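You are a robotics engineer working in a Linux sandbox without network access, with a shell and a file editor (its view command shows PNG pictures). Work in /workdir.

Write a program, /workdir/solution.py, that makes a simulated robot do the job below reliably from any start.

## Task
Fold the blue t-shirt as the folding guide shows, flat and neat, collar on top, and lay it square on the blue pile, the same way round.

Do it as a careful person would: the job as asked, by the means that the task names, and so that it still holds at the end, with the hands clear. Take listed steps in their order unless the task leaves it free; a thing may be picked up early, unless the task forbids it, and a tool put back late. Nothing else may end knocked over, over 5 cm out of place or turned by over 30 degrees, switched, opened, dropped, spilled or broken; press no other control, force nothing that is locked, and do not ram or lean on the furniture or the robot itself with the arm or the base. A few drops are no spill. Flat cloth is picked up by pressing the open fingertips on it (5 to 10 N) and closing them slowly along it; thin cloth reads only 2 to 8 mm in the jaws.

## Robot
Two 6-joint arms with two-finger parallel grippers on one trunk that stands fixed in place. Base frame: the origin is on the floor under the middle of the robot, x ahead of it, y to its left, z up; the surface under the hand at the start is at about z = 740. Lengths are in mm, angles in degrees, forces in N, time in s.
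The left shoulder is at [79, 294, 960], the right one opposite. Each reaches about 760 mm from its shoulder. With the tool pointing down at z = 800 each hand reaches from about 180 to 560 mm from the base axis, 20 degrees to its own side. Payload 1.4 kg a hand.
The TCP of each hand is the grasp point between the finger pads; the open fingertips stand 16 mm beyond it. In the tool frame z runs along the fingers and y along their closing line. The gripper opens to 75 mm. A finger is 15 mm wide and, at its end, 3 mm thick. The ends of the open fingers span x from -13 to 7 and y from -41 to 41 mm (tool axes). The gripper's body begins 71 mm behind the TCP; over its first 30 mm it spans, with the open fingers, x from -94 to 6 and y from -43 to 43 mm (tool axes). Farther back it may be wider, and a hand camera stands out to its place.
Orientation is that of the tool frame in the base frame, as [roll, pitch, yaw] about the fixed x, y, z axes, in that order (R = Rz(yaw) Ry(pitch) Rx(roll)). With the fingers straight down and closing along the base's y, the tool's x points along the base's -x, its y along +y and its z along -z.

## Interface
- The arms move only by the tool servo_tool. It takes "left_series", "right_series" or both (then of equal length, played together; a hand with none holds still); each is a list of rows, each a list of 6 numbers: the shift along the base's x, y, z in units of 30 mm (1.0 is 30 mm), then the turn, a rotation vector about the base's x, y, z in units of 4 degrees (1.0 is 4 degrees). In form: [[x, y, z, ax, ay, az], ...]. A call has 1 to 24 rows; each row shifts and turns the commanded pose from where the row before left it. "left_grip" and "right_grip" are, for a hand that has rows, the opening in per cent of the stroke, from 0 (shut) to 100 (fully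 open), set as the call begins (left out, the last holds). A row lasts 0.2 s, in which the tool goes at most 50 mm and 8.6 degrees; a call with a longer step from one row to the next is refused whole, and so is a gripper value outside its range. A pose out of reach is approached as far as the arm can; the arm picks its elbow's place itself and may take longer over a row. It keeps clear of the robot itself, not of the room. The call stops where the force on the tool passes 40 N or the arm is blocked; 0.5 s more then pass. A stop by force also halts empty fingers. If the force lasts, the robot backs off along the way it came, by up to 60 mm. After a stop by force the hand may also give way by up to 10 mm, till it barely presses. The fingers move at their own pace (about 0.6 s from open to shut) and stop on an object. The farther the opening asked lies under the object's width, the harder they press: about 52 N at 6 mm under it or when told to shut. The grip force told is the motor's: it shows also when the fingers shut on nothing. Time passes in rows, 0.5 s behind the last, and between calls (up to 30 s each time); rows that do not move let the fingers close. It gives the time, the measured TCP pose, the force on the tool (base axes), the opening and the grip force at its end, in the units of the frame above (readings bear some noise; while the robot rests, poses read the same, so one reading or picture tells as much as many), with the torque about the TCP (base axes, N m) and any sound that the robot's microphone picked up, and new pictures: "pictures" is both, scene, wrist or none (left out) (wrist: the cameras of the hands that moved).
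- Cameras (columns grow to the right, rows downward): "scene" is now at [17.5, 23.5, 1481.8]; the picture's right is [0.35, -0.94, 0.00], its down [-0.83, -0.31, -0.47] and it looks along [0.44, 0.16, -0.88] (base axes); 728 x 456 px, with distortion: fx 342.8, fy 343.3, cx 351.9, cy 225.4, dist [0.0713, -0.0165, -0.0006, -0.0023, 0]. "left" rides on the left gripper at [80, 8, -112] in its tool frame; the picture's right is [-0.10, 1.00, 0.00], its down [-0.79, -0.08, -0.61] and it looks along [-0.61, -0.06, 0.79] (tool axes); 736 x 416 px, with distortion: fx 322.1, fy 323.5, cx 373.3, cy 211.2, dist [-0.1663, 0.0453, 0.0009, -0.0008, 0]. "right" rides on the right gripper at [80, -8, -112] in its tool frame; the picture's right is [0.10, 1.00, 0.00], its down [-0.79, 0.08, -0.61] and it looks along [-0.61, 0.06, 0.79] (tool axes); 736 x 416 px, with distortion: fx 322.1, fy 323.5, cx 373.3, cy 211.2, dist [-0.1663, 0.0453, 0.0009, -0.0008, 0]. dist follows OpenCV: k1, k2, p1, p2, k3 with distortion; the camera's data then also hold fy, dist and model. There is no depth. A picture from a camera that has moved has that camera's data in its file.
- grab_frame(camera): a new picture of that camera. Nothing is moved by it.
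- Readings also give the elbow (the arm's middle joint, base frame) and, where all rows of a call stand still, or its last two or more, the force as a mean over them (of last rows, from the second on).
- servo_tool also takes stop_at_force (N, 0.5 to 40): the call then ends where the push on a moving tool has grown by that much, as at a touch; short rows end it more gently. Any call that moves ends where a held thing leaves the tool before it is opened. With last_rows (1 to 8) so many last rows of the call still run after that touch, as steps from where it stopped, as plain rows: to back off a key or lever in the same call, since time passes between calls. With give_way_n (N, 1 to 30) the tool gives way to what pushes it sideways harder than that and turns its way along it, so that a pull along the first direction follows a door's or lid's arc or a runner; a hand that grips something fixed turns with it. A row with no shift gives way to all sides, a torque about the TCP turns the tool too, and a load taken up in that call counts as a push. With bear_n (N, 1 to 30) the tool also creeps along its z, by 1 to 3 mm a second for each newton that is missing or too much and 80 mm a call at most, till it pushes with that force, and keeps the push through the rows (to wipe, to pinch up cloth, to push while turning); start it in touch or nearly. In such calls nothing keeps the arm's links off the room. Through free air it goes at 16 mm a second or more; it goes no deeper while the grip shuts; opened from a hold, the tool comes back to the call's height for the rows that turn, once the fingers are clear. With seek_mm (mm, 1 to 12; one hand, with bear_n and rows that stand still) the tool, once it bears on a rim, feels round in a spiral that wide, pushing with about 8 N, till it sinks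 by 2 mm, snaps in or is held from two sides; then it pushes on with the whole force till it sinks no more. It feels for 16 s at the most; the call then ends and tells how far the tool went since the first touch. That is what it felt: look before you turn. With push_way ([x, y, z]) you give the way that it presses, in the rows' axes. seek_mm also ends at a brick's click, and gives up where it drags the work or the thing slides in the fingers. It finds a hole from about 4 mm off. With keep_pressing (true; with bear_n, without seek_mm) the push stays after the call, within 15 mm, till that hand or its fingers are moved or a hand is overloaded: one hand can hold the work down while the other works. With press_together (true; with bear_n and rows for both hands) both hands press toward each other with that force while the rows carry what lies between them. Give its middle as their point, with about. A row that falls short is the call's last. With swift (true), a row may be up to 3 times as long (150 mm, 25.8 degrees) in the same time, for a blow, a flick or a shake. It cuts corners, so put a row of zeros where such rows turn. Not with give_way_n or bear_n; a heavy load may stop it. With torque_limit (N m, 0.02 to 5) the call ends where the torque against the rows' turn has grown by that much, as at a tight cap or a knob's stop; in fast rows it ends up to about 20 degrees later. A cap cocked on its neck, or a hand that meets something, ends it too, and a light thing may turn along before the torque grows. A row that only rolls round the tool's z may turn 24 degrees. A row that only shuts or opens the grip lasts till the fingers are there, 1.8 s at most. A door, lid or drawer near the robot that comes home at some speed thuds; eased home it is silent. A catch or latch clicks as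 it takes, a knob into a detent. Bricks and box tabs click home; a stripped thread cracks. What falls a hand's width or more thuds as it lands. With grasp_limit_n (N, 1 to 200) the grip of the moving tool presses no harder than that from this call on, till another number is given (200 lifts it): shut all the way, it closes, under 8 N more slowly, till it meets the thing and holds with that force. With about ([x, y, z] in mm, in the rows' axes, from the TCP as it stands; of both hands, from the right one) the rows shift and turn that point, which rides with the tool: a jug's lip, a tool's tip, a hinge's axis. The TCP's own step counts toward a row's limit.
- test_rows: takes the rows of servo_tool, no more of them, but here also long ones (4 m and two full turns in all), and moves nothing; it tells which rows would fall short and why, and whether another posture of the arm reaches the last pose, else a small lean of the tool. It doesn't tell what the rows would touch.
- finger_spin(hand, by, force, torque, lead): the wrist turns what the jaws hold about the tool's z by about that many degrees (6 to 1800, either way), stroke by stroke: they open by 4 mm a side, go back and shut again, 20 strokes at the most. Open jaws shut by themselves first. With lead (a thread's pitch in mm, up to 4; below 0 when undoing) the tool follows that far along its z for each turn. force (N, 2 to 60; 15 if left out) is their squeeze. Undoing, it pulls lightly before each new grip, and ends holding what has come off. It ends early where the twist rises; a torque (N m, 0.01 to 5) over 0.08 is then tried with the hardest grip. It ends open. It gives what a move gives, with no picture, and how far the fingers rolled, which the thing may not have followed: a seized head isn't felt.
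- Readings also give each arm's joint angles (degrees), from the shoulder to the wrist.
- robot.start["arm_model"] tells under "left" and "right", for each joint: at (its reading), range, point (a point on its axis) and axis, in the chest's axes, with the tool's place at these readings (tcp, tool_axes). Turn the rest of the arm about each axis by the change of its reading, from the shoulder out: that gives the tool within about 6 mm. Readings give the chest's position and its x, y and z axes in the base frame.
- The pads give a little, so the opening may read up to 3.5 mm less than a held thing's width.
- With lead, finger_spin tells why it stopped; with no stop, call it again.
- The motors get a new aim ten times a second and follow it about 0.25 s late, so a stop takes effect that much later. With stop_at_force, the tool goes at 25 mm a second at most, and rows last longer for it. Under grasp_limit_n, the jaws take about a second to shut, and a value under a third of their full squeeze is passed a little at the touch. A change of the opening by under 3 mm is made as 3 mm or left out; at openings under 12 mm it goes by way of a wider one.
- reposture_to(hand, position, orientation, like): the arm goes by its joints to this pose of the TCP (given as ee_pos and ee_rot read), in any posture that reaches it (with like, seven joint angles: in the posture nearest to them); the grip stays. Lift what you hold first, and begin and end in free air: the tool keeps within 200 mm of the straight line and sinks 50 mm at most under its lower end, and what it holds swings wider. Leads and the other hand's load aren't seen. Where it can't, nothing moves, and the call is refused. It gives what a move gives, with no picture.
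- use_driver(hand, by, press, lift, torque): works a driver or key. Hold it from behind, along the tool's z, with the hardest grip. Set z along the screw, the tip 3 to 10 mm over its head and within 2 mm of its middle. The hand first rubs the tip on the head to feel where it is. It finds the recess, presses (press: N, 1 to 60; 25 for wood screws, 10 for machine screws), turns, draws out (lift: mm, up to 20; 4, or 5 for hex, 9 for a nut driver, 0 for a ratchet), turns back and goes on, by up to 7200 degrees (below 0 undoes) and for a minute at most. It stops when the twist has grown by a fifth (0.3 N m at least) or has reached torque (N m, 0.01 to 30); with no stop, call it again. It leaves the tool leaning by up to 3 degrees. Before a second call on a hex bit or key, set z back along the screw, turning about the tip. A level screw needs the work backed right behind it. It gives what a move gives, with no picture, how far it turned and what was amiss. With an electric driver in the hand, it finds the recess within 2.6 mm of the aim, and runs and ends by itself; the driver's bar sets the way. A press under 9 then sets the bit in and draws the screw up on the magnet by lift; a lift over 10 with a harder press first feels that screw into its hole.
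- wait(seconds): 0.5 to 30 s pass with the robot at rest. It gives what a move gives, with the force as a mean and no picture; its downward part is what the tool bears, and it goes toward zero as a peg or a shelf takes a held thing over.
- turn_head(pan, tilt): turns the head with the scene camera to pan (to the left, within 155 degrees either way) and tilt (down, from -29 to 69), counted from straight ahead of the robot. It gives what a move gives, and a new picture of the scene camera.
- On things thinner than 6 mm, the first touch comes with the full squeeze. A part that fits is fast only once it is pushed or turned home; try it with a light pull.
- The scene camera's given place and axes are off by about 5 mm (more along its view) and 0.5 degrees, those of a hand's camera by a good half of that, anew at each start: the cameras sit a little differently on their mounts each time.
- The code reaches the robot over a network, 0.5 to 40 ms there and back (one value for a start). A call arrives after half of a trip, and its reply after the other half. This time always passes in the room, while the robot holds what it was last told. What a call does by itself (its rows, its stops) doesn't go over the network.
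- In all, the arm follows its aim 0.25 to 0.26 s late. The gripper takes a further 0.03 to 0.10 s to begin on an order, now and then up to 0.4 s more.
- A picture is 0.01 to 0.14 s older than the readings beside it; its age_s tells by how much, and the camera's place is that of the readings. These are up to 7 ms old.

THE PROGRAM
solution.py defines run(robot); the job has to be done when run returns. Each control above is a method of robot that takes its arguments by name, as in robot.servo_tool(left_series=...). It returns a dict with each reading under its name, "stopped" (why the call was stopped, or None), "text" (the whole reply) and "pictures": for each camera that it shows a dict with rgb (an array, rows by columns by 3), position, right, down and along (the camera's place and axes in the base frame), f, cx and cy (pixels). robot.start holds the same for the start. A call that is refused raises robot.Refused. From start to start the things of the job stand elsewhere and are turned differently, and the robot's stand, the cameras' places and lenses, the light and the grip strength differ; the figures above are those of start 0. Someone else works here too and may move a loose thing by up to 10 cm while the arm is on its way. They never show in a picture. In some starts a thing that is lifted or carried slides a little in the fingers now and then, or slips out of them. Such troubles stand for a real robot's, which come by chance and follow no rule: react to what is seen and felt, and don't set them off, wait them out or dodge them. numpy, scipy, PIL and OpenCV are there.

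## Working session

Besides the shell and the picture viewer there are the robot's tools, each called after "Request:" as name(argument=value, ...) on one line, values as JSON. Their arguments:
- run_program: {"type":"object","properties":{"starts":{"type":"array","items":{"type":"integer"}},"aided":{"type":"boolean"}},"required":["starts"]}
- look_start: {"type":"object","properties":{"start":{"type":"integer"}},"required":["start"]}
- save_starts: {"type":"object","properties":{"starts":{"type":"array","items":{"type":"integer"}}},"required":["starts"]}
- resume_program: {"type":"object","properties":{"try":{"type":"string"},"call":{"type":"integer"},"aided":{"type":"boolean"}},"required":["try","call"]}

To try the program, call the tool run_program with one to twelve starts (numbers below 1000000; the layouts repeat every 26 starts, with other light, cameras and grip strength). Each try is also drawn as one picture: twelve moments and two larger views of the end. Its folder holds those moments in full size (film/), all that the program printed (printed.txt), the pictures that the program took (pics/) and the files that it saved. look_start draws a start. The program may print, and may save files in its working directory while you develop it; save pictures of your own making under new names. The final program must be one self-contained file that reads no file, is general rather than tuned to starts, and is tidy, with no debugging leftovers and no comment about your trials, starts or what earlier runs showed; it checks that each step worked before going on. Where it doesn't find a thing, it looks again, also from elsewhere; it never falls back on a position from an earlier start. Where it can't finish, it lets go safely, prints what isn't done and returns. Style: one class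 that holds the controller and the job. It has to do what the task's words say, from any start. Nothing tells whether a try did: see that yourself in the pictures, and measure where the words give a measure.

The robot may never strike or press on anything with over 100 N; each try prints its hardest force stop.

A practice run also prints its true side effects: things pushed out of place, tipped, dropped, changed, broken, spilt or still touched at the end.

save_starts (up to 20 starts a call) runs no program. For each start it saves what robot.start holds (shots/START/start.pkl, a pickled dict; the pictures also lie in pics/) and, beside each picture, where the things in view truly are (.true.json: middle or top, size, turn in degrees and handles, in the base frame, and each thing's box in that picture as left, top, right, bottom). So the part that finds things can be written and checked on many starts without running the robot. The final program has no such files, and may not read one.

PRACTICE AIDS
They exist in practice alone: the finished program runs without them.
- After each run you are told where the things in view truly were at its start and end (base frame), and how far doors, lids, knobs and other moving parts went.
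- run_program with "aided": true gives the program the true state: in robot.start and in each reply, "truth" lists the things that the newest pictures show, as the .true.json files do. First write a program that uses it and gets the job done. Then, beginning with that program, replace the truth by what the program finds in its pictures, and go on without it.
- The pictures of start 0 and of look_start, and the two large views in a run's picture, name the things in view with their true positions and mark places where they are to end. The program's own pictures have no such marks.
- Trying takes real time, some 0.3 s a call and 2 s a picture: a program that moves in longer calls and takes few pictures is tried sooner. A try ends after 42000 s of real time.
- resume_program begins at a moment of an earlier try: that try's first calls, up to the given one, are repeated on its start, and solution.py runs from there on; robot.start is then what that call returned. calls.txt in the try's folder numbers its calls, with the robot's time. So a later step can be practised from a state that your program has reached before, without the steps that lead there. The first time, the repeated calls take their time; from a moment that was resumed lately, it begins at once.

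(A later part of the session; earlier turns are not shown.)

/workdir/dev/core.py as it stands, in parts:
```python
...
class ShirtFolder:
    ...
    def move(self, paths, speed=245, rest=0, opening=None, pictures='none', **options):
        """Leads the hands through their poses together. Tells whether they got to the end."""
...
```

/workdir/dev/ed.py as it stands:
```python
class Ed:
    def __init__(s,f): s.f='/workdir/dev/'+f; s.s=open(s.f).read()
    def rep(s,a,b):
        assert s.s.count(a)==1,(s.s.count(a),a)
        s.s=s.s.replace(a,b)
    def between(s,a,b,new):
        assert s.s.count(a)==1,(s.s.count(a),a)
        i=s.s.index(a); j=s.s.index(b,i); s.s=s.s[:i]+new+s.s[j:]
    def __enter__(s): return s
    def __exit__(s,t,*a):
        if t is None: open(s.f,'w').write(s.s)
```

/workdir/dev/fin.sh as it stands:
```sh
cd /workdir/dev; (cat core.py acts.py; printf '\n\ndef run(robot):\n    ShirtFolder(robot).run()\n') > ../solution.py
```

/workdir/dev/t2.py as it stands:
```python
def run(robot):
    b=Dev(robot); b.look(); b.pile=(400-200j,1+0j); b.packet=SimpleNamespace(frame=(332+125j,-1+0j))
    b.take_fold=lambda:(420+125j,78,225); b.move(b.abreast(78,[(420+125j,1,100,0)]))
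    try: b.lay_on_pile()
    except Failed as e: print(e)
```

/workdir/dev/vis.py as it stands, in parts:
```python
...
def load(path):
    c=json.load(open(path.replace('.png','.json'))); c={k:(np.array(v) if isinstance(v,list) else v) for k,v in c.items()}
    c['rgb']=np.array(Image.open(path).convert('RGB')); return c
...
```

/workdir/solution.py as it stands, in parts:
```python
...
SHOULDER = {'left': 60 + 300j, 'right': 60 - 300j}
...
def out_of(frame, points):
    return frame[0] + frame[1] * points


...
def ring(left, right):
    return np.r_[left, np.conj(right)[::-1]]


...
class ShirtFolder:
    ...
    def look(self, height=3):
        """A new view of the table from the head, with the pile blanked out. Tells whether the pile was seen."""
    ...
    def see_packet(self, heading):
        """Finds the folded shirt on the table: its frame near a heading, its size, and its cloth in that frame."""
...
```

```bash
cd /workdir/dev; sed -n 300,590p acts.py
```

```text
    def carry(self, half, way):
        if not self.move(self.abreast(half, way), speed=150):
            raise Failed('the hands were stopped while carrying the shirt')

    def carry_taut(self, half, way):
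        """Carries, then draws the hands apart till the cloth holds them back. Gives half their new span."""
        def span(place):
            return np.linalg.norm(place('left')[0] - place('right')[0])

        self.carry(half, way)
        for _ in range(4):
            if span(self.aim.get) - span(self.measured) > 6:
                break
            half += 3
            self.carry(half, way[-1:])
        return half

    def take_hem(self):
        """Takes the narrowed shirt by both ends of its hem. Gives the grips' middle and half their span."""
        for grip in ((28, 36, 2, 7), (30, 40, -2, 7), (32, 44, 7, 7), (38, 32, 0, 7)):
            self.make_room([385], 30, 7)
            places = [self.on_shirt(side, 1j * max(self.halves[side][0].imag - 24, 54)) for side in (1, -1)]
            held = self.take_end(*places, -1, grip, 0.9)
            if held:
                return held[0], held[1] + 3
            self.see_shirt()
        raise Failed('the hem cannot be taken')

    def fold_hem(self):
        def arc(aside=0, lead=0):
            first, last, shares = complex(-fold, lift), complex(end - fold, drop), np.arange(1, 9) / 8
            return [(top + (fold + spoke.real + 1j * aside * share) * heading, heading, spoke.imag, 20 - 40 * share,
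                     lead * unit(spoke)) for spoke, share in zip(first * (last / first) ** shares, shares)]

        lift, drop = 200, 34
        (middle, half), heading = self.take_hem(), self.shirt[1]
        top = middle + (240 - middle.real) * heading
        self.carry(half, [(middle, heading, 70, 10), (top, heading, lift, 20)])
        cloth = self.see_strip((top, heading), 3)
        origin = np.percentile(cloth.real, 99.9) - 442
        shoulders = np.percentile(cloth.imag[cloth.real > origin + 370], [1, 99])
        if np.ptp(shoulders) > 150:
            heading = heading * unit(origin + 390 + 1j * shoulders.mean())
        fold, end = origin + 215, origin + HEM_END
        way = arc()
        self.carry(half, way)
        cloth = self.see_strip(way[-1][:2], 20)
        sides = cloth.imag[abs(cloth.real + 15) < 25]
        left = np.clip((sides.max(initial=0) + sides.min(initial=0)) / 2, -15, 15)
        skew = np.clip(sum(side * cloth.real[side * cloth.imag > 45].min(initial=0) for side in (1, -1)), -25, 25)
        if abs(left) > 9 or abs(skew) > 10:         # one grip is deeper or farther in than the other: lay it anew
            self.carry(half, way[-2:2:-1])
            way = arc(-1.5 * left, -0.7 * skew)
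            self.carry(half, way[3:])
        self.stay(HANDS, 1, opening=24)
        self.carry(half, [(way[-1][0] + 20 * heading, *way[-1][1:])])
        self.park()
        self.see_packet(heading)
        if abs(self.packet.size - PACKET) > 55:
            raise Failed('the hem did not come to lie at the collar')

    # ---- turn over, on the pile ----

    def turn_round(self):
        """Turns the folded shirt on the table, under the left hand's spread fingertips, till its fold lies far."""
        goal = max(353, self.table_edge() + 111) + 115j, turn(172)
        for slack in (1, 1, 1.2, 1.5):
            pivot, heading = out_of(self.packet.frame, PIVOT), self.packet.frame[1]
            angle = (np.angle(goal[1] / heading, deg=True) + 120) % 360 - 120
            if abs(angle) < 14 * slack and abs(pivot - goal[0]) < 28 * slack:
                return
            shift, arm = goal[0] - pivot, pivot - SHOULDER['left']
            shift += unit(shift) * min(10, 0.3 * abs(shift))
            pitch, windup = [np.interp(abs(arm), [465, 500, 570], values) for values in ([0, 15, 32], [105, 55, 35])]
            angle = min(1.04 * angle + np.copysign(13, angle), windup + 108 + np.angle((arm + shift) / arm, deg=True))
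            first = unit(arm) * turn(-min(angle / 2, windup))

            def stage(height, share, back=0):
                way = first * turn(angle * share - back)
                return pose(pivot + shift * share, height, way, pitch * max(0, 1 - 2 * share) * way)

            above = self.swing('left', self.easy('left', pivot, 80, first, pitch * first))
            if self.move({'left': above + [stage(20, 0)]}, opening=75) and self.touch(['left']):
                level = parts(*self.aim['left'])[1]
                untwist = stage(level, 1, np.copysign(13, angle))       # the upper layers run ahead of the lower ones
                self.press({'left': [stage(level, share) for share in np.arange(1, 13) / 12] + [untwist]}, 6)
            self.park(['left'])
            self.see_packet(goal[1])
        raise Failed('the folded shirt cannot be turned round')

    def plan_push(self, goal, gap):
        """The right hand's poses for the one push on a side of the pile that brings it nearest to a goal, and where
        the pile gets to. Between the spread fingers it goes the way that it faces, so it is steered like a cart."""
        def beside(frame, away, height):
            tip, outward = out_of(frame, contact + away * normal), normal * frame[1]
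            if normal == -1:
                return pose(tip, height, -outward, -38 * outward)
            arm = tip - SHOULDER['right']
            lean = np.interp(abs(arm) + 0.4 * height, [450, 600], [0, 34]) * unit(arm) - 12 * outward
            sideways = (lean / outward).imag
            return pose(tip + 0.9j * sideways * outward, height + 0.65 * abs(sideways), outward, lean)

        sides = [1j, -1, -1j] + [1] * (self.pile_height == PILE_HEIGHT)     # never over the laid shirt
        normals, bends, swerves, lengths, shares = np.meshgrid(
            sides, np.r_[np.linspace(-0.2, 0.2, 9), -0.5, -0.35, 0.35, 0.5], np.linspace(-0.27, 0.27, 7),
            np.arange(15, 400, 8), np.linspace(0, 1, 7), indexing='ij')
        headings = self.pile[1] * turn(lengths * shares * (bends + swerves * (1 - shares)))
        origins = self.pile[0] - normals * lengths / 6 * (headings.cumsum(-1) - (headings + self.pile[1]) / 2)
        misses = np.hypot(abs(origins - goal[0]), 160 * abs(headings - goal[1]))
        misses = (misses + 25 * abs(bends) + 15 * abs(swerves))[..., -1]
        pushes = [kind + (misses[kind].argmin(),) for kind in np.ndindex(misses.shape[:3])]
        for push in sorted(pushes, key=lambda push: misses[push]):
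            normal, frames = normals[push][0], list(zip(origins[push], headings[push]))
            aside = 112 * bends[push][0] + 58 * swerves[push][0]
            contact = normal * complex(abs(110 * normal.real + 88 * normal.imag), aside)
            stages = [[beside(part[0], away, 6)] + [beside(frame, 0, 10) for frame in part] + [beside(part[-1], 28, 10)]
                      for part, away in ((frames[:4], gap), (frames[3:], 28))]
            path = [beside(frames[0], gap, 120), *stages[0], *stages[1], beside(frames[-1], 28, 130)]
            nearest = min((position + rotation @ part)[0] for position, rotation in path for part in (CAMERA, WRIST))
            if nearest > 232 and self.solve('right', path) is not None:
                return (path[0], stages, path[-1]), frames[-1]
        raise Failed('the pile is out of reach')

    def pile_near(self, goal, slack):
        return abs(self.pile[0] - goal[0]) < slack and abs(np.angle(self.pile[1] / goal[1], deg=True)) < slack / 2

    def push(self, above, stages, off):
        """Pushes the pile's lowest shirt, feeling for the table before each stage. Tells whether it got to the end."""
        self.correct('right', -self.offset['right'])
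        if not self.move({'right': self.swing('right', above)}, opening=75):
            return False
        sag = self.lag('right') * [0, 0, 1]
        for stage in stages:
            path = [(position - sag, rotation) for position, rotation in stage]
            if not (self.move({'right': path[:1]}, speed=110) and self.touch(['right'])):
                return False
            felt = parts(*self.measured('right'))[1] - 38 * abs(path[0][1][2, 1])
            if felt > 17:
                return False
            self.correct('right', [0, 0, felt])
            if not self.move({'right': path}, speed=110):
                return False
        return self.move({'right': [off]}, speed=110)

    def shift_pile(self, goal, arrived):
        """Pushes the pile along the table toward a goal till it has arrived, within a slack that grows."""
        stops = 0
        for slack in np.linspace(22, 38, 7):
            if arrived(slack):
                return
            if stops == 2:
                break
            poses, end = self.plan_push(goal, 54 + 20 * stops)
            if abs(end[0] - self.pile[0]) < 30 and abs(end[0] - goal[0]) > 40:      # no room to steer: back up
                poses, end = self.plan_push((goal[0] - 200j * np.sign(goal[0].imag + 330), goal[1]), 54 + 20 * stops)
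            if self.push(*poses):
                self.pile = end
            else:
                stops += 1
            self.park(['right'])
            self.look()
        raise Failed('the pile cannot be pushed to its place')

    def take_fold(self):
        """Takes the folded shirt by both ends of its fold. Gives the grips' middle, half their span and its length."""
        for grip in ((32, 44, 13, 6), (34, 46, 9, 6), (36, 48, 12, 6), (36, 46, 4, 6)):
            self.see_packet(self.packet.frame[1])
            frame, cloth = self.packet.frame, self.packet.cloth
            end = np.percentile(cloth.real, 1) - 2
            band = cloth.imag[abs(cloth.real - end - 20) < 4]
            held = self.take_end(*out_of(frame, end + 1j * np.array([band.min() + 22, band.max() - 22])), 1, grip, 3)
            if held:
                return held[0], held[1] + 6, cloth.real.max() - end
        raise Failed('the folded shirt cannot be taken')

    def laying(self, length, end, aside=0, lead=0):
        """The way on which the hanging shirt's collar is drawn onto the pile's far end and the rest is laid down."""
        lean = np.interp(self.pile[0].real, [295, 345], [5, 22])
        steps = ((145, length + 25, 0), (145, length - 55, 0), (85, length - 70, 0.2), (20, length - 118, 0.4),
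                 (-42, 56, 0.8), (end, 24, 1))
        return [(out_of(self.pile, out + 1j * (7 + aside) * (1 - 0.7 * share)), self.pile[1], PILE_HEIGHT + height,
                 share * lean, lead * 1j ** (1 + share)) for out, height, share in steps]

    def pile_in_reach(self, slack):
        """Whether both hands reach over the pile, and it leaves them room at the folded shirt."""
        arm = out_of(self.pile, -105 - 80j) - SHOULDER['right']
        return (np.angle(self.pile[1] / arm, deg=True) < np.interp(abs(arm), [220, 320], [10, 24])
                and abs(out_of(self.pile, 145 + 74j) - SHOULDER['left']) < 660 + 1.2 * slack
                and self.packet.frame[0].imag - out_of(self.pile, ring(FOLDED, FOLDED)).imag.max() > 200)

    def collar_miss(self, bare):
        """By how much the collar's end of the shirt that is being laid lies beyond and to the left of its place, and
        by how many degrees it is turned. bare is the pile's edge as it was without the shirt."""
        view = self.view(self.robot.grab_frame(camera='scene')['pictures']['scene'], PILE_HEIGHT + 5)
        new, edge = cKDTree(xy(bare)).query(xy(view.edge))[0] > 4, into(self.pile, view.edge)
        collar = edge.real[(abs(edge.imag) < 60) & (abs(edge.real - 120) < 60)]
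        sides = edge.imag[new & (abs(edge.imag) < 170) & (abs(edge.real - 120) < 55)]
        if len(collar) == 0:
            return 0, 0, 0
        left, right = sides.max(initial=80), sides.min(initial=-80)
        if self.sample(view, view.cloth | view.table, out_of(self.pile, 100 + 1j * np.arange(65, 110))).mean() < 0.5:
            left = right + 190                      # the left hand hides that shoulder
        model = along(ring(COLLAR, COLLAR) - COLLAR[-1], 3)
        necks, angles = np.meshgrid(np.arange(80, 140, 2)[:, None] + 1j * np.arange(-44, 45, 2), np.arange(-14, 15))
        guesses = out_of((necks[..., None], turn(angles[..., None])), model[model.real > -0.5])
        gaps = cKDTree(xy(edge)).query(xy(guesses), distance_upper_bound=8)[0].clip(0, 8).mean(-1)
        return np.median(collar) - 105, (left + right) / 2, angles.flat[gaps.argmin()] * (gaps.min() < 4.5)

    def lay_on_pile(self):
        """Lifts the shirt by its fold, so that it turns over, lays it on the pile face up and draws it straight."""
        middle, half, length = self.take_fold()
        bare = self.view(self.scene.picture, PILE_HEIGHT + 5).edge
        heading, end, aside, lead = -self.packet.frame[1], -66, 0, 0
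        self.carry(half, [(middle + out * heading, heading, height, 0)
                          for out, height in ((-20, 110), (-30, 180), (-30, PILE_HEIGHT + length + 25))])
        for allowed in (1, 1.2, np.inf):            # one grip may be deeper than the other, which skews the shirt
            way = self.laying(length, end, aside, lead)
            half = self.carry_taut(self.carry_taut(half, way[:1]), way[1:])
            beyond, left, angle = self.collar_miss(bare)
            if max(abs(left) / 32, abs(angle) / 13) < allowed:
                break
            self.carry(half, way[-2::-1])
            aside, lead = aside - 0.7 * (left - angle), lead - 0.9 * angle - 0.1 * left
        for share in (0.8, 0.8, 1, 1, 1, 1):
            hands = into(self.pile, np.mean([parts(*self.measured(hand))[0] for hand in HANDS])).real
            pull = max(0, share * (0.75 * max(beyond, 2 * beyond - 6) + 0.25 * (hands - LAID_END)))
            shift = 0.3 * (3.5 * angle - left) * (abs(angle) > 2)
            if pull < 2 and max(abs(left), 1.25 * abs(angle)) < max(5, 3 - beyond):
                break
            pull = min(pull, end.real - LAID_END + 17)
            swerve = np.clip(0.4 * (left + shift), -pull - 3, pull + 3)
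            end, lead = complex(end.real - pull, np.clip(end.imag + shift, -7, 7)), lead - swerve
            if not self.move(self.abreast(half, self.laying(length, end, aside, lead)[-1:]), speed=60):
                break
            beyond, left, angle = self.collar_miss(bare)
        self.stay(HANDS, 1, opening=32)
        back = -np.clip(self.pile[0].real - 305, 0, 10) * self.pile[1]
        self.move({hand: [self.shifted(hand, back, 14)] for hand in HANDS}, speed=90)
        self.park()
        beyond, left, angle = self.collar_miss(bare)
        under, self.pile_height = self.pile, PILE_HEIGHT + 22
        seen = self.look()
        self.pile, self.uppermost = under, (into(under, self.pile[0]), self.pile[1] / under[1])
        if not seen or abs(self.uppermost[0] - PRINT_LEAD) > 35 or max(abs(beyond), abs(left), 1.5 * abs(angle)) > 17:
            raise Failed('the shirt did not come to lie square on the pile')

    def put_pile_back(self):
        if self.home:
            self.shift_pile(self.home, lambda slack: self.pile_near(self.home, slack))

    def work(self):
        self.park()
        self.state = self.robot.turn_head(pan=-8, tilt=62)
        self.see_shirt()
        self.free_collar()
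        self.draw_near()
        self.make_room([375 + 115j, 375 - 115j], 50, 0)
        self.fold_side(1)
        self.fold_side(-1)
        self.fold_hem()
        self.turn_round()
        self.home = self.pile
        x = np.clip(self.pile[0].real - 50, 320, 430)
        self.shift_pile((x - 200j, turn(np.interp(x, [320, 400, 430], [-5, 0, 8]))), self.pile_in_reach)
        self.lay_on_pile()
        self.put_pile_back()

    def give_up(self):
        """Sets down what the hands hold, takes them away and puts the pile back."""
        for hand in HANDS:
            self.aim[hand] = self.measured(hand)
        held = [hand for hand in HANDS if self.state[hand + '_gripper_width'] < 20]
        if held:
            down = {hand: [self.shifted(hand, rise=min(0, 110 - parts(*self.aim[hand])[1]))] for hand in held}
            self.move(down, speed=100)
            self.stay(held, 1, opening=30)
        self.park()
        self.put_pile_back()

    def run(self):
        for step, undone in ((self.work, 'The job is not finished:'), (self.give_up, 'Tidying up is not finished:')):
            try:
                return step()
            except (Failed, self.robot.Refused) as trouble:
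                print(undone, trouble)
```

```bash
cd /workdir/dev; cat > /tmp/e.py <<'EOF'
from ed import Ed
with Ed('acts.py') as e:
    e.rep("""        for stage in stages:
            path = [(position - sag""", """        for stage, trend in zip(stages, (0, 0.6)):  # where the table has felt higher on the way, it goes on rising
            path = [(position - sag""")
    e.rep("""            if not self.move({'right': path}, speed=110):
                return False
        return""", """            rises = np.linspace(0, [0, 0, trend * np.clip(felt, 0, 8)], len(path))
            if not self.move({'right': [(p + rise, r) for (p, r), rise in zip(path, rises)]}, speed=110):
                return False
        return""")
    e.rep("abs(angle) / 13) < allowed", "abs(angle) / 11.5) < allowed")
EOF
PYTHONPATH=. python3 /tmp/e.py; awk 'length>120' core.py acts.py; sh mk.sh t2.py && python3 fake.py 24 /workdir/runs/075_start758/pics/003_scene.png | tail -5; sh fin.sh; cp acts.py acts_v15.py; cp core.py core_v15.py; tail -12 ../solution.py; python3 -c "import numpy as np; print(np.linspace(0,[0,0,3.0],4))"
```

```text
the shirt did not come to lie square on the pile
time 26.69999999999999
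        self.put_pile_back()

    def run(self):
        for step, undone in ((self.work, 'The job is not finished:'), (self.give_up, 'Tidying up is not finished:')):
            try:
                return step()
            except (Failed, self.robot.Refused) as trouble:
                print(undone, trouble)


def run(robot):
    ShirtFolder(robot).run()
[[0. 0. 0.]
 [0. 0. 1.]
 [0. 0. 2.]
 [0. 0. 3.]]
```

Request:
run_program(starts=[922,923,924,925,926,927,928,929,930,931,932,933])

```text
start 922: the program ran to its end; ended at 263 s after 189 calls; force stops 0; side effects: none; picture: runs/101_start922/film.png
truly, at the start (base frame, mm): blue t-shirt middle [435.0, 61.0, 742.0], its own corners (two of the hem, then the upper outer ends) [[248.0, -154.0, 742.0], [171.0, 170.0, 742.0], [487.0, 332.0, 744.0], [605.0, -158.0, 743.0]], the middle of its top edge [632.0, 108.0, 742.0], 100% lying open; folded blue t-shirt middle [418.0, -345.0, 792.0], turned -93.0 degrees; folded blue t-shirt middle [421.0, -354.0, 771.0], turned -92.0 degrees; folded blue t-shirt middle [426.0, -350.0, 750.0], turned -95.0 degrees
truly, at the end (base frame, mm): blue t-shirt middle [403.0, -343.0, 817.0], its own corners (two of the hem, then the upper outer ends) [[496.0, -308.0, 807.0], [478.0, -359.0, 822.0], [426.0, -278.0, 819.0], [456.0, -386.0, 826.0]], the middle of its top edge [523.0, -335.0, 804.0], 27% lying open; folded blue t-shirt middle [420.0, -337.0, 792.0], turned -89.0 degrees; folded blue t-shirt middle [427.0, -341.0, 771.0], turned -88.0 degrees; folded blue t-shirt middle [433.0, -338.0, 750.0], turned -88.0 degrees

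start 923: the program ran to its end; ended at 226 s after 165 calls; force stops 0; side effects: none; picture: runs/101_start923/film.png
truly, at the start (base frame, mm): blue t-shirt middle [482.0, -13.0, 742.0], its own corners (two of the hem, then the upper outer ends) [[258.0, -190.0, 742.0], [242.0, 143.0, 742.0], [584.0, 245.0, 743.0], [608.0, -259.0, 743.0]], the middle of its top edge [684.0, -3.0, 742.0], 100% lying open; folded blue t-shirt middle [482.0, -486.0, 792.0], turned -83.0 degrees; folded blue t-shirt middle [489.0, -487.0, 771.0], turned -82.0 degrees; folded blue t-shirt middle [494.0, -481.0, 750.0], turned -85.0 degrees
truly, at the end (base frame, mm): blue t-shirt middle [470.0, -494.0, 815.0], its own corners (two of the hem, then the upper outer ends) [[549.0, -418.0, 807.0], [553.0, -514.0, 812.0], [517.0, -470.0, 813.0], [518.0, -560.0, 818.0]], the middle of its top edge [589.0, -471.0, 804.0], 30% lying open; folded blue t-shirt middle [487.0, -491.0, 792.0], turned -81.0 degrees; folded blue t-shirt middle [493.0, -490.0, 771.0], turned -81.0 degrees; folded blue t-shirt middle [495.0, -478.0, 750.0], turned -77.0 degrees

start 924: the program ran to its end; ended at 271 s after 203 calls; force stops 0; side effects: none; picture: runs/101_start924/film.png
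truly, at the start (base frame, mm): blue t-shirt middle [412.0, 140.0, 742.0], its own corners (two of the hem, then the upper outer ends) [[175.0, -19.0, 742.0], [186.0, 314.0, 742.0], [535.0, 388.0, 743.0], [519.0, -116.0, 743.0]], the middle of its top edge [615.0, 134.0, 742.0], 100% lying open; folded blue t-shirt middle [417.0, -363.0, 792.0], turned -76.0 degrees; folded blue t-shirt middle [424.0, -363.0, 771.0], turned -75.0 degrees; folded blue t-shirt middle [428.0, -356.0, 750.0], turned -78.0 degrees; folding guide middle [754.0, 229.0, 873.0], turned -78.0 degrees
truly, at the end (base frame, mm): blue t-shirt middle [374.0, -355.0, 817.0], its own corners (two of the hem, then the upper outer ends) [[457.0, -300.0, 807.0], [469.0, -377.0, 811.0], [422.0, -300.0, 819.0], [429.0, -396.0, 825.0]], the middle of its top edge [490.0, -333.0, 804.0], 27% lying open; folded blue t-shirt middle [394.0, -352.0, 792.0], turned -81.0 degrees; folded blue t-shirt middle [401.0, -351.0, 771.0], turned -80.0 degrees; folded blue t-shirt middle [406.0, -348.0, 750.0], turned -78.0 degrees

start 925: the program ran to its end; ended at 240 s after 181 calls; force stops 0; side effects: none; picture: runs/101_start925/film.png
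truly, at the start (base frame, mm): blue t-shirt middle [448.0, 32.0, 742.0], its own corners (two of the hem, then the upper outer ends) [[259.0, -182.0, 742.0], [184.0, 142.0, 742.0], [502.0, 304.0, 743.0], [616.0, -188.0, 743.0]], the middle of its top edge [645.0, 78.0, 742.0], 100% lying open; folded blue t-shirt middle [306.0, -451.0, 792.0], turned -93.0 degrees; folded blue t-shirt middle [309.0, -460.0, 771.0], turned -92.0 degrees; folded blue t-shirt middle [314.0, -456.0, 750.0], turned -94.0 degrees
truly, at the end (base frame, mm): blue t-shirt middle [279.0, -449.0, 814.0], its own corners (two of the hem, then the upper outer ends) [[360.0, -357.0, 799.0], [358.0, -506.0, 807.0], [323.0, -421.0, 814.0], [347.0, -491.0, 812.0]], the middle of its top edge [403.0, -477.0, 804.0], 32% lying open; folded blue t-shirt middle [307.0, -454.0, 792.0], turned -94.0 degrees; folded blue t-shirt middle [311.0, -463.0, 771.0], turned -94.0 degrees; folded blue t-shirt middle [315.0, -461.0, 750.0], turned -95.0 degrees

start 926: the program ran to its end; ended at 233 s after 167 calls; force stops 0; side effects: none; picture: runs/101_start926/film.png
truly, at the start (base frame, mm): blue t-shirt middle [464.0, 58.0, 742.0], its own corners (two of the hem, then the upper outer ends) [[225.0, -100.0, 742.0], [238.0, 233.0, 742.0], [588.0, 305.0, 743.0], [568.0, -199.0, 743.0]], the middle of its top edge [666.0, 50.0, 742.0], 100% lying open; folded blue t-shirt middle [330.0, -466.0, 792.0], turned -81.0 degrees; folded blue t-shirt middle [336.0, -467.0, 771.0], turned -80.0 degrees; folded blue t-shirt middle [341.0, -461.0, 750.0], turned -83.0 degrees
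truly, at the end (base frame, mm): blue t-shirt middle [308.0, -456.0, 819.0], its own corners (two of the hem, then the upper outer ends) [[378.0, -437.0, 806.0], [344.0, -497.0, 811.0], [389.0, -403.0, 810.0], [359.0, -489.0, 803.0]], the middle of its top edge [437.0, -431.0, 804.0], 27% lying open; folded blue t-shirt middle [333.0, -455.0, 792.0], turned -88.0 degrees; folded blue t-shirt middle [340.0, -457.0, 771.0], turned -88.0 degrees; folded blue t-shirt middle [346.0, -453.0, 750.0], turned -85.0 degrees

start 927: the program ran to its end; ended at 252 s after 184 calls; force stops 0; side effects: none; picture: runs/101_start927/film.png
truly, at the start (base frame, mm): blue t-shirt middle [426.0, 153.0, 742.0], its own corners (two of the hem, then the upper outer ends) [[191.0, -8.0, 742.0], [199.0, 325.0, 742.0], [547.0, 403.0, 743.0], [535.0, -102.0, 743.0]], the middle of its top edge [629.0, 148.0, 742.0], 100% lying open; folded blue t-shirt middle [330.0, -279.0, 792.0], turned -84.0 degrees; folded blue t-shirt middle [336.0, -280.0, 771.0], turned -83.0 degrees; folded blue t-shirt middle [342.0, -276.0, 750.0], turned -86.0 degrees
truly, at the end (base frame, mm): blue t-shirt middle [310.0, -287.0, 816.0], its own corners (two of the hem, then the upper outer ends) [[402.0, -261.0, 807.0], [372.0, -345.0, 806.0], [360.0, -243.0, 822.0], [361.0, -330.0, 810.0]], the middle of its top edge [433.0, -290.0, 804.0], 29% lying open; folded blue t-shirt middle [325.0, -291.0, 792.0], turned -87.0 degrees; folded blue t-shirt middle [332.0, -294.0, 771.0], turned -86.0 degrees; folded blue t-shirt middle [337.0, -291.0, 750.0], turned -86.0 degrees

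start 928: the program ran to its end; ended at 305 s after 213 calls; force stops 0; side effects: none; picture: runs/101_start928/film.png
truly, at the start (base frame, mm): blue t-shirt middle [498.0, 87.0, 742.0], its own corners (two of the hem, then the upper outer ends) [[283.0, -102.0, 742.0], [250.0, 230.0, 742.0], [587.0, 349.0, 743.0], [637.0, -153.0, 743.0]], the middle of its top edge [699.0, 107.0, 742.0], 100% lying open; folded blue t-shirt middle [479.0, -363.0, 792.0], turned -88.0 degrees; folded blue t-shirt middle [486.0, -364.0, 771.0], turned -87.0 degrees; folded blue t-shirt middle [491.0, -358.0, 750.0], turned -89.0 degrees
truly, at the end (base frame, mm): blue t-shirt middle [328.0, 93.0, 752.0], its own corners (two of the hem, then the upper outer ends) [[228.0, 101.0, 744.0], [229.0, 76.0, 745.0], [301.0, 155.0, 745.0], [313.0, 22.0, 769.0]], the middle of its top edge [209.0, 103.0, 742.0], 26% lying open; folded blue t-shirt middle [479.0, -356.0, 792.0], turned -85.0 degrees; folded blue t-shirt middle [485.0, -357.0, 771.0], turned -83.0 degrees; folded blue t-shirt middle [491.0, -356.0, 750.0], turned -84.0 degrees
The job is not finished: the pile cannot be pushed to its place

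start 929: the program ran to its end; ended at 261 s after 189 calls; force stops 0; side effects: none; picture: runs/101_start929/film.png
truly, at the start (base frame, mm): blue t-shirt middle [444.0, -82.0, 742.0], its own corners (two of the hem, then the upper outer ends) [[209.0, -244.0, 742.0], [215.0, 89.0, 742.0], [563.0, 168.0, 743.0], [553.0, -337.0, 743.0]], the middle of its top edge [646.0, -86.0, 742.0], 100% lying open; folded blue t-shirt middle [329.0, -523.0, 792.0], turned -119.0 degrees; folded blue t-shirt middle [327.0, -528.0, 771.0], turned -118.0 degrees; folded blue t-shirt middle [334.0, -524.0, 750.0], turned -121.0 degrees
truly, at the end (base frame, mm): blue t-shirt middle [314.0, -520.0, 817.0], its own corners (two of the hem, then the upper outer ends) [[412.0, -527.0, 807.0], [360.0, -577.0, 807.0], [370.0, -503.0, 818.0], [354.0, -580.0, 810.0]], the middle of its top edge [422.0, -580.0, 804.0], 29% lying open; folded blue t-shirt middle [335.0, -527.0, 792.0], turned -116.0 degrees; folded blue t-shirt middle [335.0, -533.0, 771.0], turned -115.0 degrees; folded blue t-shirt middle [340.0, -533.0, 750.0], turned -114.0 degrees

start 930: the program ran to its end; ended at 237 s after 162 calls; force stops 0; side effects: none; picture: runs/101_start930/film.png
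truly, at the start (base frame, mm): blue t-shirt middle [431.0, 130.0, 742.0], its own corners (two of the hem, then the upper outer ends) [[222.0, -64.0, 742.0], [180.0, 266.0, 742.0], [513.0, 395.0, 743.0], [576.0, -106.0, 743.0]], the middle of its top edge [632.0, 156.0, 742.0], 100% lying open; folded blue t-shirt middle [303.0, -322.0, 792.0], turned -77.0 degrees; folded blue t-shirt middle [309.0, -323.0, 771.0], turned -76.0 degrees; folded blue t-shirt middle [313.0, -315.0, 750.0], turned -79.0 degrees
truly, at the end (base frame, mm): blue t-shirt middle [285.0, -329.0, 817.0], its own corners (two of the hem, then the upper outer ends) [[374.0, -285.0, 807.0], [376.0, -344.0, 807.0], [315.0, -269.0, 825.0], [321.0, -369.0, 816.0]], the middle of its top edge [404.0, -326.0, 804.0], 27% lying open; folded blue t-shirt middle [303.0, -329.0, 792.0], turned -81.0 degrees; folded blue t-shirt middle [309.0, -329.0, 771.0], turned -80.0 degrees; folded blue t-shirt middle [314.0, -327.0, 750.0], turned -80.0 degrees

start 931: the program ran to its end; ended at 256 s after 180 calls; force stops 0; side effects: none; picture: runs/101_start931/film.png
truly, at the start (base frame, mm): blue t-shirt middle [478.0, 24.0, 742.0], its own corners (two of the hem, then the upper outer ends) [[260.0, -160.0, 742.0], [234.0, 172.0, 742.0], [572.0, 284.0, 743.0], [612.0, -219.0, 743.0]], the middle of its top edge [680.0, 40.0, 742.0], 100% lying open; folded blue t-shirt middle [416.0, -446.0, 792.0], turned -98.0 degrees; folded blue t-shirt middle [419.0, -456.0, 771.0], turned -96.0 degrees; folded blue t-shirt middle [424.0, -453.0, 750.0], turned -99.0 degrees
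truly, at the end (base frame, mm): blue t-shirt middle [407.0, -425.0, 817.0], its own corners (two of the hem, then the upper outer ends) [[470.0, -407.0, 817.0], [475.0, -477.0, 806.0], [455.0, -388.0, 830.0], [444.0, -492.0, 825.0]], the middle of its top edge [532.0, -435.0, 804.0], 29% lying open; folded blue t-shirt middle [430.0, -430.0, 792.0], turned -95.0 degrees; folded blue t-shirt middle [433.0, -437.0, 771.0], turned -94.0 degrees; folded blue t-shirt middle [438.0, -436.0, 750.0], turned -94.0 degrees

start 932: the program ran to its end; ended at 205 s after 148 calls; force stops 0; side effects: none; picture: runs/101_start932/film.png
truly, at the start (base frame, mm): blue t-shirt middle [492.0, -5.0, 742.0], its own corners (two of the hem, then the upper outer ends) [[291.0, -208.0, 742.0], [235.0, 120.0, 742.0], [562.0, 263.0, 743.0], [647.0, -234.0, 743.0]], the middle of its top edge [691.0, 30.0, 742.0], 100% lying open
truly, at the end (base frame, mm): blue t-shirt middle [457.0, -416.0, 819.0], its own corners (two of the hem, then the upper outer ends) [[546.0, -438.0, 806.0], [515.0, -498.0, 807.0], [523.0, -395.0, 829.0], [433.0, -469.0, 818.0]], the middle of its top edge [549.0, -489.0, 804.0], 27% lying open; folded blue t-shirt middle [465.0, -431.0, 792.0], turned -127.0 degrees; folded blue t-shirt middle [463.0, -433.0, 771.0], turned -126.0 degrees; folded blue t-shirt middle [468.0, -431.0, 750.0], turned -123.0 degrees

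start 933: the program ran to its end; ended at 280 s after 194 calls; force stops 0; side effects: none; picture: runs/101_start933/film.png
truly, at the start (base frame, mm): blue t-shirt middle [429.0, 39.0, 742.0], its own corners (two of the hem, then the upper outer ends) [[201.0, -133.0, 742.0], [194.0, 200.0, 742.0], [539.0, 293.0, 743.0], [549.0, -211.0, 743.0]], the middle of its top edge [632.0, 43.0, 742.0], 100% lying open; folded blue t-shirt middle [374.0, -425.0, 792.0], turned -65.0 degrees; folded blue t-shirt middle [379.0, -434.0, 771.0], turned -64.0 degrees; folded blue t-shirt middle [382.0, -426.0, 750.0], turned -67.0 degrees
truly, at the end (base frame, mm): blue t-shirt middle [376.0, -406.0, 816.0], its own corners (two of the hem, then the upper outer ends) [[437.0, -331.0, 808.0], [441.0, -419.0, 807.0], [404.0, -351.0, 821.0], [447.0, -421.0, 807.0]], the middle of its top edge [496.0, -362.0, 804.0], 30% lying open; folded blue t-shirt middle [396.0, -399.0, 792.0], turned -68.0 degrees; folded blue t-shirt middle [400.0, -405.0, 771.0], turned -67.0 degrees; folded blue t-shirt middle [403.0, -404.0, 750.0], turned -68.0 degrees
```

```bash
cd /workdir/dev; python3 ends.py 101 922:420,-337,-89 923:487,-491,-81 924:394,-352,-81 925:307,-454,-94 926:333,-455,-88 927:325,-291,-87 928:479,-356,-85 929:335,-527,-116 930:303,-329,-81 931:430,-430,-95 932:465,-431,-127 933:396,-399,-68; cat ends.py; ls ../runs/101_start928 ../runs/101_start928/pics | head -80
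```

```text
"""ends.py run 'start:x,y,yaw' ...: top views of the end against the top slab"""
import sys; sys.path.insert(0,'/workdir/dev')
from rep import *
T=[]
for a in sys.argv[2:]:
    st,p=a.split(':'); x,y,w=map(float,p.split(',')); d=f'/workdir/runs/{sys.argv[1]}_start{st}'
    f=sorted(glob.glob(d+'/pics/*_scene.png'))[-1]
    t=box(crop(f,(complex(x,y),np.exp(1j*np.radians(w+90))),815,300,260,0.8),225,185,0.8); cv2.putText(t,st,(2,14),0,0.5,(255,0,0),2); T.append(t)
while len(T)%4: T.append(T[0]*0)
Image.fromarray(np.vstack([np.hstack(T[i:i+4]) for i in range(0,len(T),4)])).save('/tmp/l.png')
../runs/101_start928:
calls.txt
film
film.png
pics
printed.txt
solution.py

../runs/101_start928/pics:
000_left.json
000_left.png
000_right.json
000_right.png
000_scene.json
000_scene.png
002_scene.json
002_scene.png
003_scene.json
003_scene.png
004_left.json
004_left.png
021_scene.json
021_scene.png
022_left.json
022_left.png
033_scene.json
033_scene.png
041_scene.json
041_scene.png
042_right.json
042_right.png
059_scene.json
059_scene.png
060_right.json
060_right.png
070_scene.json
070_scene.png
078_scene.json
078_scene.png
079_left.json
079_left.png
079_right.json
079_right.png
093_scene.json
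093_scene.png
095_scene.json
095_scene.png
100_scene.json
100_scene.png
109_scene.json
109_scene.png
127_scene.json
127_scene.png
144_scene.json
144_scene.png
160_scene.json
160_scene.png
175_scene.json
175_scene.png
191_scene.json
191_scene.png
207_scene.json
207_scene.png
221_scene.json
221_scene.png
240_scene.json
240_scene.png
```

View /tmp/l.png

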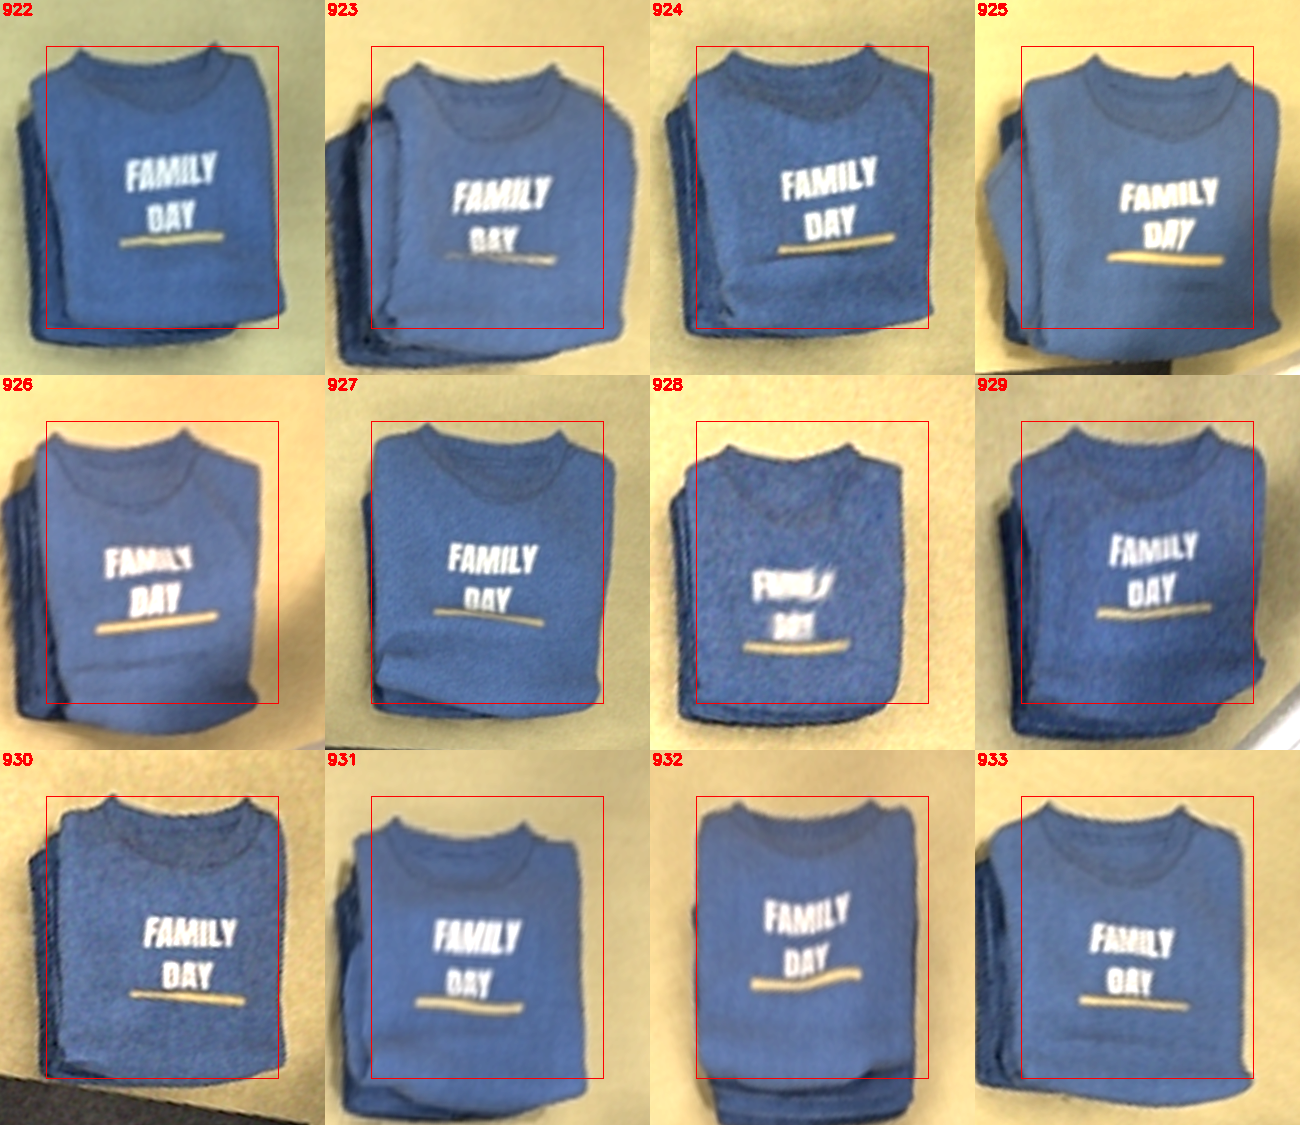

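View /workdir/runs/101_start928/film.png

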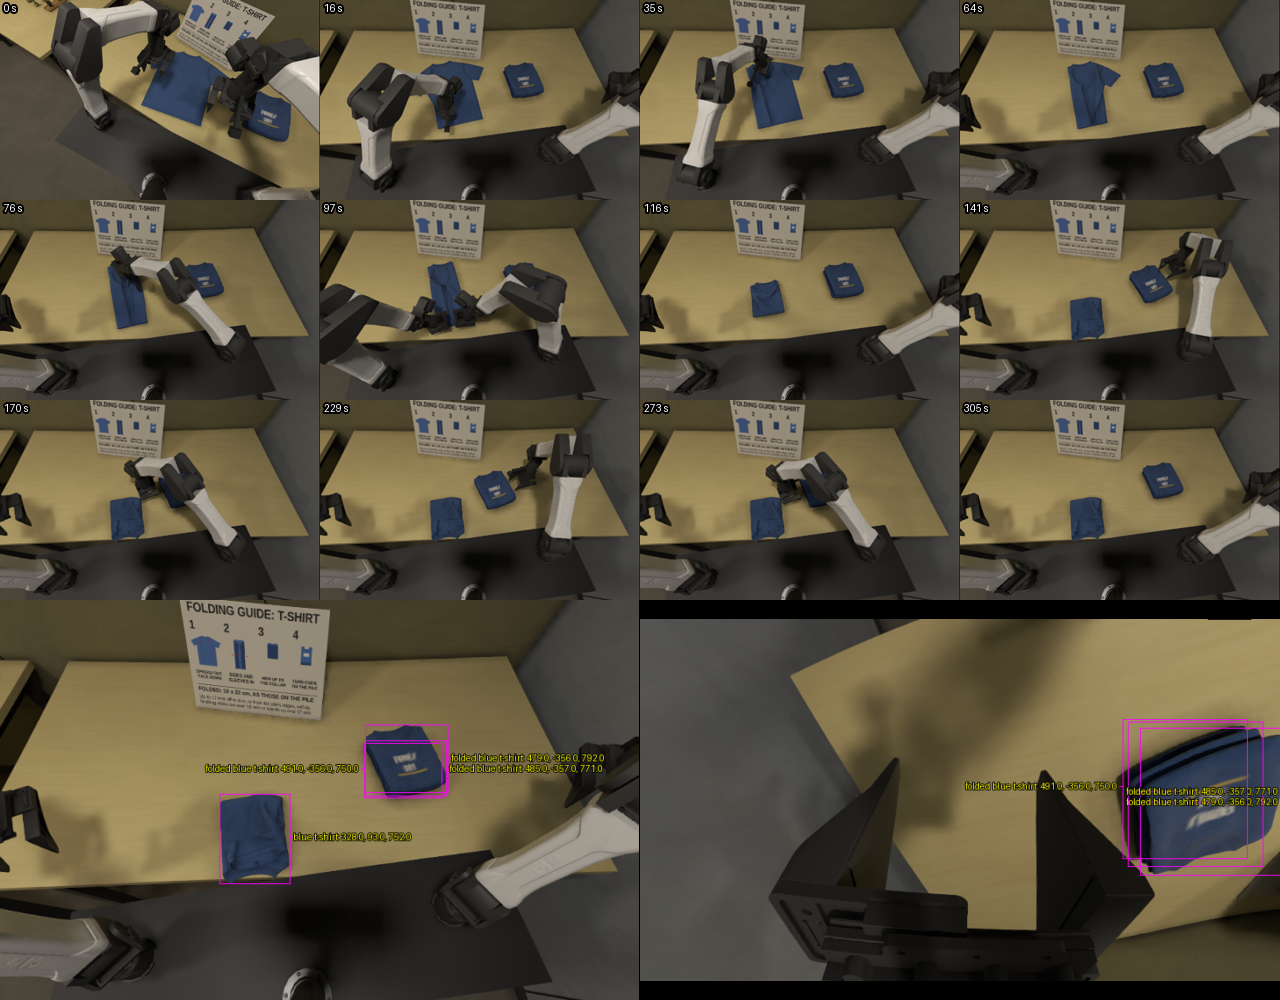

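```bash
cd /workdir/dev; cat rep.py; cat pu.py | head -40
```

```text
"""rep.py out rundirs: strip, packet, spun packet, laid, end (top views) and the last wrist picture"""
import sys,os,glob,re; sys.path.insert(0,'/workdir/dev')
from vis import *
def looks(d):
    fs=[f for f in sorted(glob.glob(d+'/pics/*_scene.png')) if not glob.glob(f[:-9]+'[lr]*.png') and '000_' not in f]
    calls=[l.split()[-1] for l in open(d+'/calls.txt') if l.split()[-1] in('grab_frame','turn_head')]
    calls=calls[len(calls)-len(fs):]
    fs=[f for f,c in zip(fs,calls) if c=='grab_frame']
    out=[]; st=None; fs=fs[-sum(l.startswith('pile ') for l in open(d+'/log.txt')):]
    for l in open(d+'/log.txt'):
        w=l.split()
        if w[0]=='STAGE': st=w[1]
        elif w[0]=='pile': out.append(dict(stage=st,f=fs[len(out)] if len(out)<len(fs) else None,pile=w[1:3]))
        elif w[0] in('shirt','packet') and out: out[-1][w[0]]=w[1:4]
    return out
def fr(w): x,y=map(float,w[0].split(',')); return complex(x,y),np.exp(1j*np.radians(float(w[1][:-3])))
def crop(f,frame,z,L,W,s,mid=0):
    c=load(f); g=np.arange(L/2,-L/2,-s)[:,None]+1j*np.arange(W/2,-W/2,-s); P=frame[0]+frame[1]*(g+mid)
    uv=project(c,np.stack([P.real,P.imag,np.full(P.shape,z)],-1)).astype(np.float32)
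    t=cv2.remap(c['rgb'],uv[...,0],uv[...,1],cv2.INTER_CUBIC).astype(float)
    return np.ascontiguousarray((255*((t*150/np.median(t[t.shape[0]//3:-t.shape[0]//3,t.shape[1]//3:-t.shape[1]//3,2])).clip(0,255)/255)**0.9).astype(np.uint8))
def box(t,L,W,s):
    h,w=t.shape[:2]; cv2.rectangle(t,(int(w/2-W/2/s),int(h/2-L/2/s)),(int(w/2+W/2/s),int(h/2+L/2/s)),(255,0,0),1); return t
if __name__=='__main__':
    rows=[]; H=300
    for d in sys.argv[2:]:
        L=looks(d); r=[]
        def last(f):
            x=[l for l in L if f(l)]; return x[-1] if x else None
        l=last(lambda l:'shirt' in l); r.append(crop(l['f'],fr(l['shirt']),743,510,306,1.7,220) if l else np.zeros((H,180,3),np.uint8))
        for st in('fold_hem','lay_on_pile'):
            l=last(lambda l:'packet' in l and l['stage']==st); r.append(box(crop(l['f'],fr(l['packet']),750,300,250,1),220,180,1) if l else np.zeros((H,250,3),np.uint8))
        l=last(lambda l:'packet' not in l and l['stage']=='lay_on_pile')
        r.append(box(crop(l['f'],fr(L[L.index(l)-1]['pile']),815,300,250,1),225,185,1) if l else np.zeros((H,250,3),np.uint8))
        f=sorted(glob.glob(d+'/pics/*_[lr]*.png'))[-1]; t=np.array(Image.open(f).convert('RGB').rotate(180))[116:,168:568].astype(float)
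        r.append((255*(t/255*1.3)**0.75).clip(0,255).astype(np.uint8))
        r=np.ascontiguousarray(np.hstack([x[:H] for x in r])); cv2.putText(r,d.split('runs/')[-1],(2,14),0,0.5,(255,0,0),2); rows.append(r)
    Image.fromarray(np.vstack(rows)).save(sys.argv[1])
import sys
for d in sys.argv[1:]:
    last=None; plan=None; o=[]
    for l in open(d+'/log.txt'):
        w=l.replace('deg','').split()
        if w[0]=='plan': plan=w[1:3]; o.append('%s %s >(%s %s)'%(*last,*plan))
        if w[0]=='pile':
            last=w[1:3]
            if plan: o[-1]+=' %s %s'%tuple(last); plan=None
        if w[0]=='STAGE' and w[1]=='lay_on_pile': break
    if o and int(o[0].split(',')[0])>400: print(d[-12:],' | '.join(o[:3]))
```

```bash
cd /workdir/dev; cat > pr.py <<'EOF'
"""pr.py rundir first: replay the pile's frames from an un-aided run's pictures"""
import sys,glob,pickle; sys.path.insert(0,'/workdir/dev'); sys.path.insert(0,'/workdir')
from vis import load
import solution as S, numpy as np
class R:
    start=pickle.load(open(sorted(glob.glob('/workdir/shots/*/start.pkl'))[0],'rb'))
    def grab_frame(s,camera): return {'pictures':{'scene':s.pic}}
r=R(); f=S.ShirtFolder(r)
for p in sorted(glob.glob(sys.argv[1]+'/pics/*_scene.png'))[1:]:
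    r.pic=load(p); seen=f.look()
    n=int(p.split('/')[-1][:3])
    if n<int(sys.argv[2]): continue
    f.see_packet(-1)
    arm = S.out_of(f.pile, -105 - 80j) - S.SHOULDER['right']
    print(n,seen,np.round(f.pile[0]),round(np.angle(f.pile[1],deg=True)),'| ang',round(np.angle(f.pile[1]/arm,deg=True)),'<',round(np.interp(abs(arm),[220,320],[10,24])),
      '| reach',round(abs(S.out_of(f.pile,145+74j)-S.SHOULDER['left'])),'<686..705 | gap',round(f.packet.frame[0].imag-S.out_of(f.pile,S.ring(S.FOLDED,S.FOLDED)).imag.max()),'>200 packet',np.round(f.packet.frame[0]))
EOF
python3 pr.py /workdir/runs/101_start928 100
```

```text
100 True (483-361j) 3 | ang 27 < 24 | reach 809 <686..705 | gap 361 >200 packet (439+93j)
109 True (483-361j) 3 | ang 27 < 24 | reach 809 <686..705 | gap 366 >200 packet (324+99j)
127 True (442-195j) 17 | ang 18 < 22 | reach 627 <686..705 | gap 183 >200 packet (324+99j)
144 True (445-207j) 14 | ang 15 < 22 | reach 648 <686..705 | gap 199 >200 packet (324+99j)
160 True (441-183j) 16 | ang 14 < 22 | reach 624 <686..705 | gap 173 >200 packet (324+99j)
175 True (445-200j) 10 | ang 10 < 21 | reach 653 <686..705 | gap 196 >200 packet (324+99j)
191 True (441-175j) 14 | ang 9 < 21 | reach 626 <686..705 | gap 167 >200 packet (324+99j)
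207 True (445-195j) 9 | ang 6 < 20 | reach 654 <686..705 | gap 193 >200 packet (324+98j)
221 True (448-209j) 8 | ang 9 < 21 | reach 667 <686..705 | gap 208 >200 packet (324+99j)
240 True (482-354j) 5 | ang 29 < 24 | reach 796 <686..705 | gap 356 >200 packet (324+99j)
```

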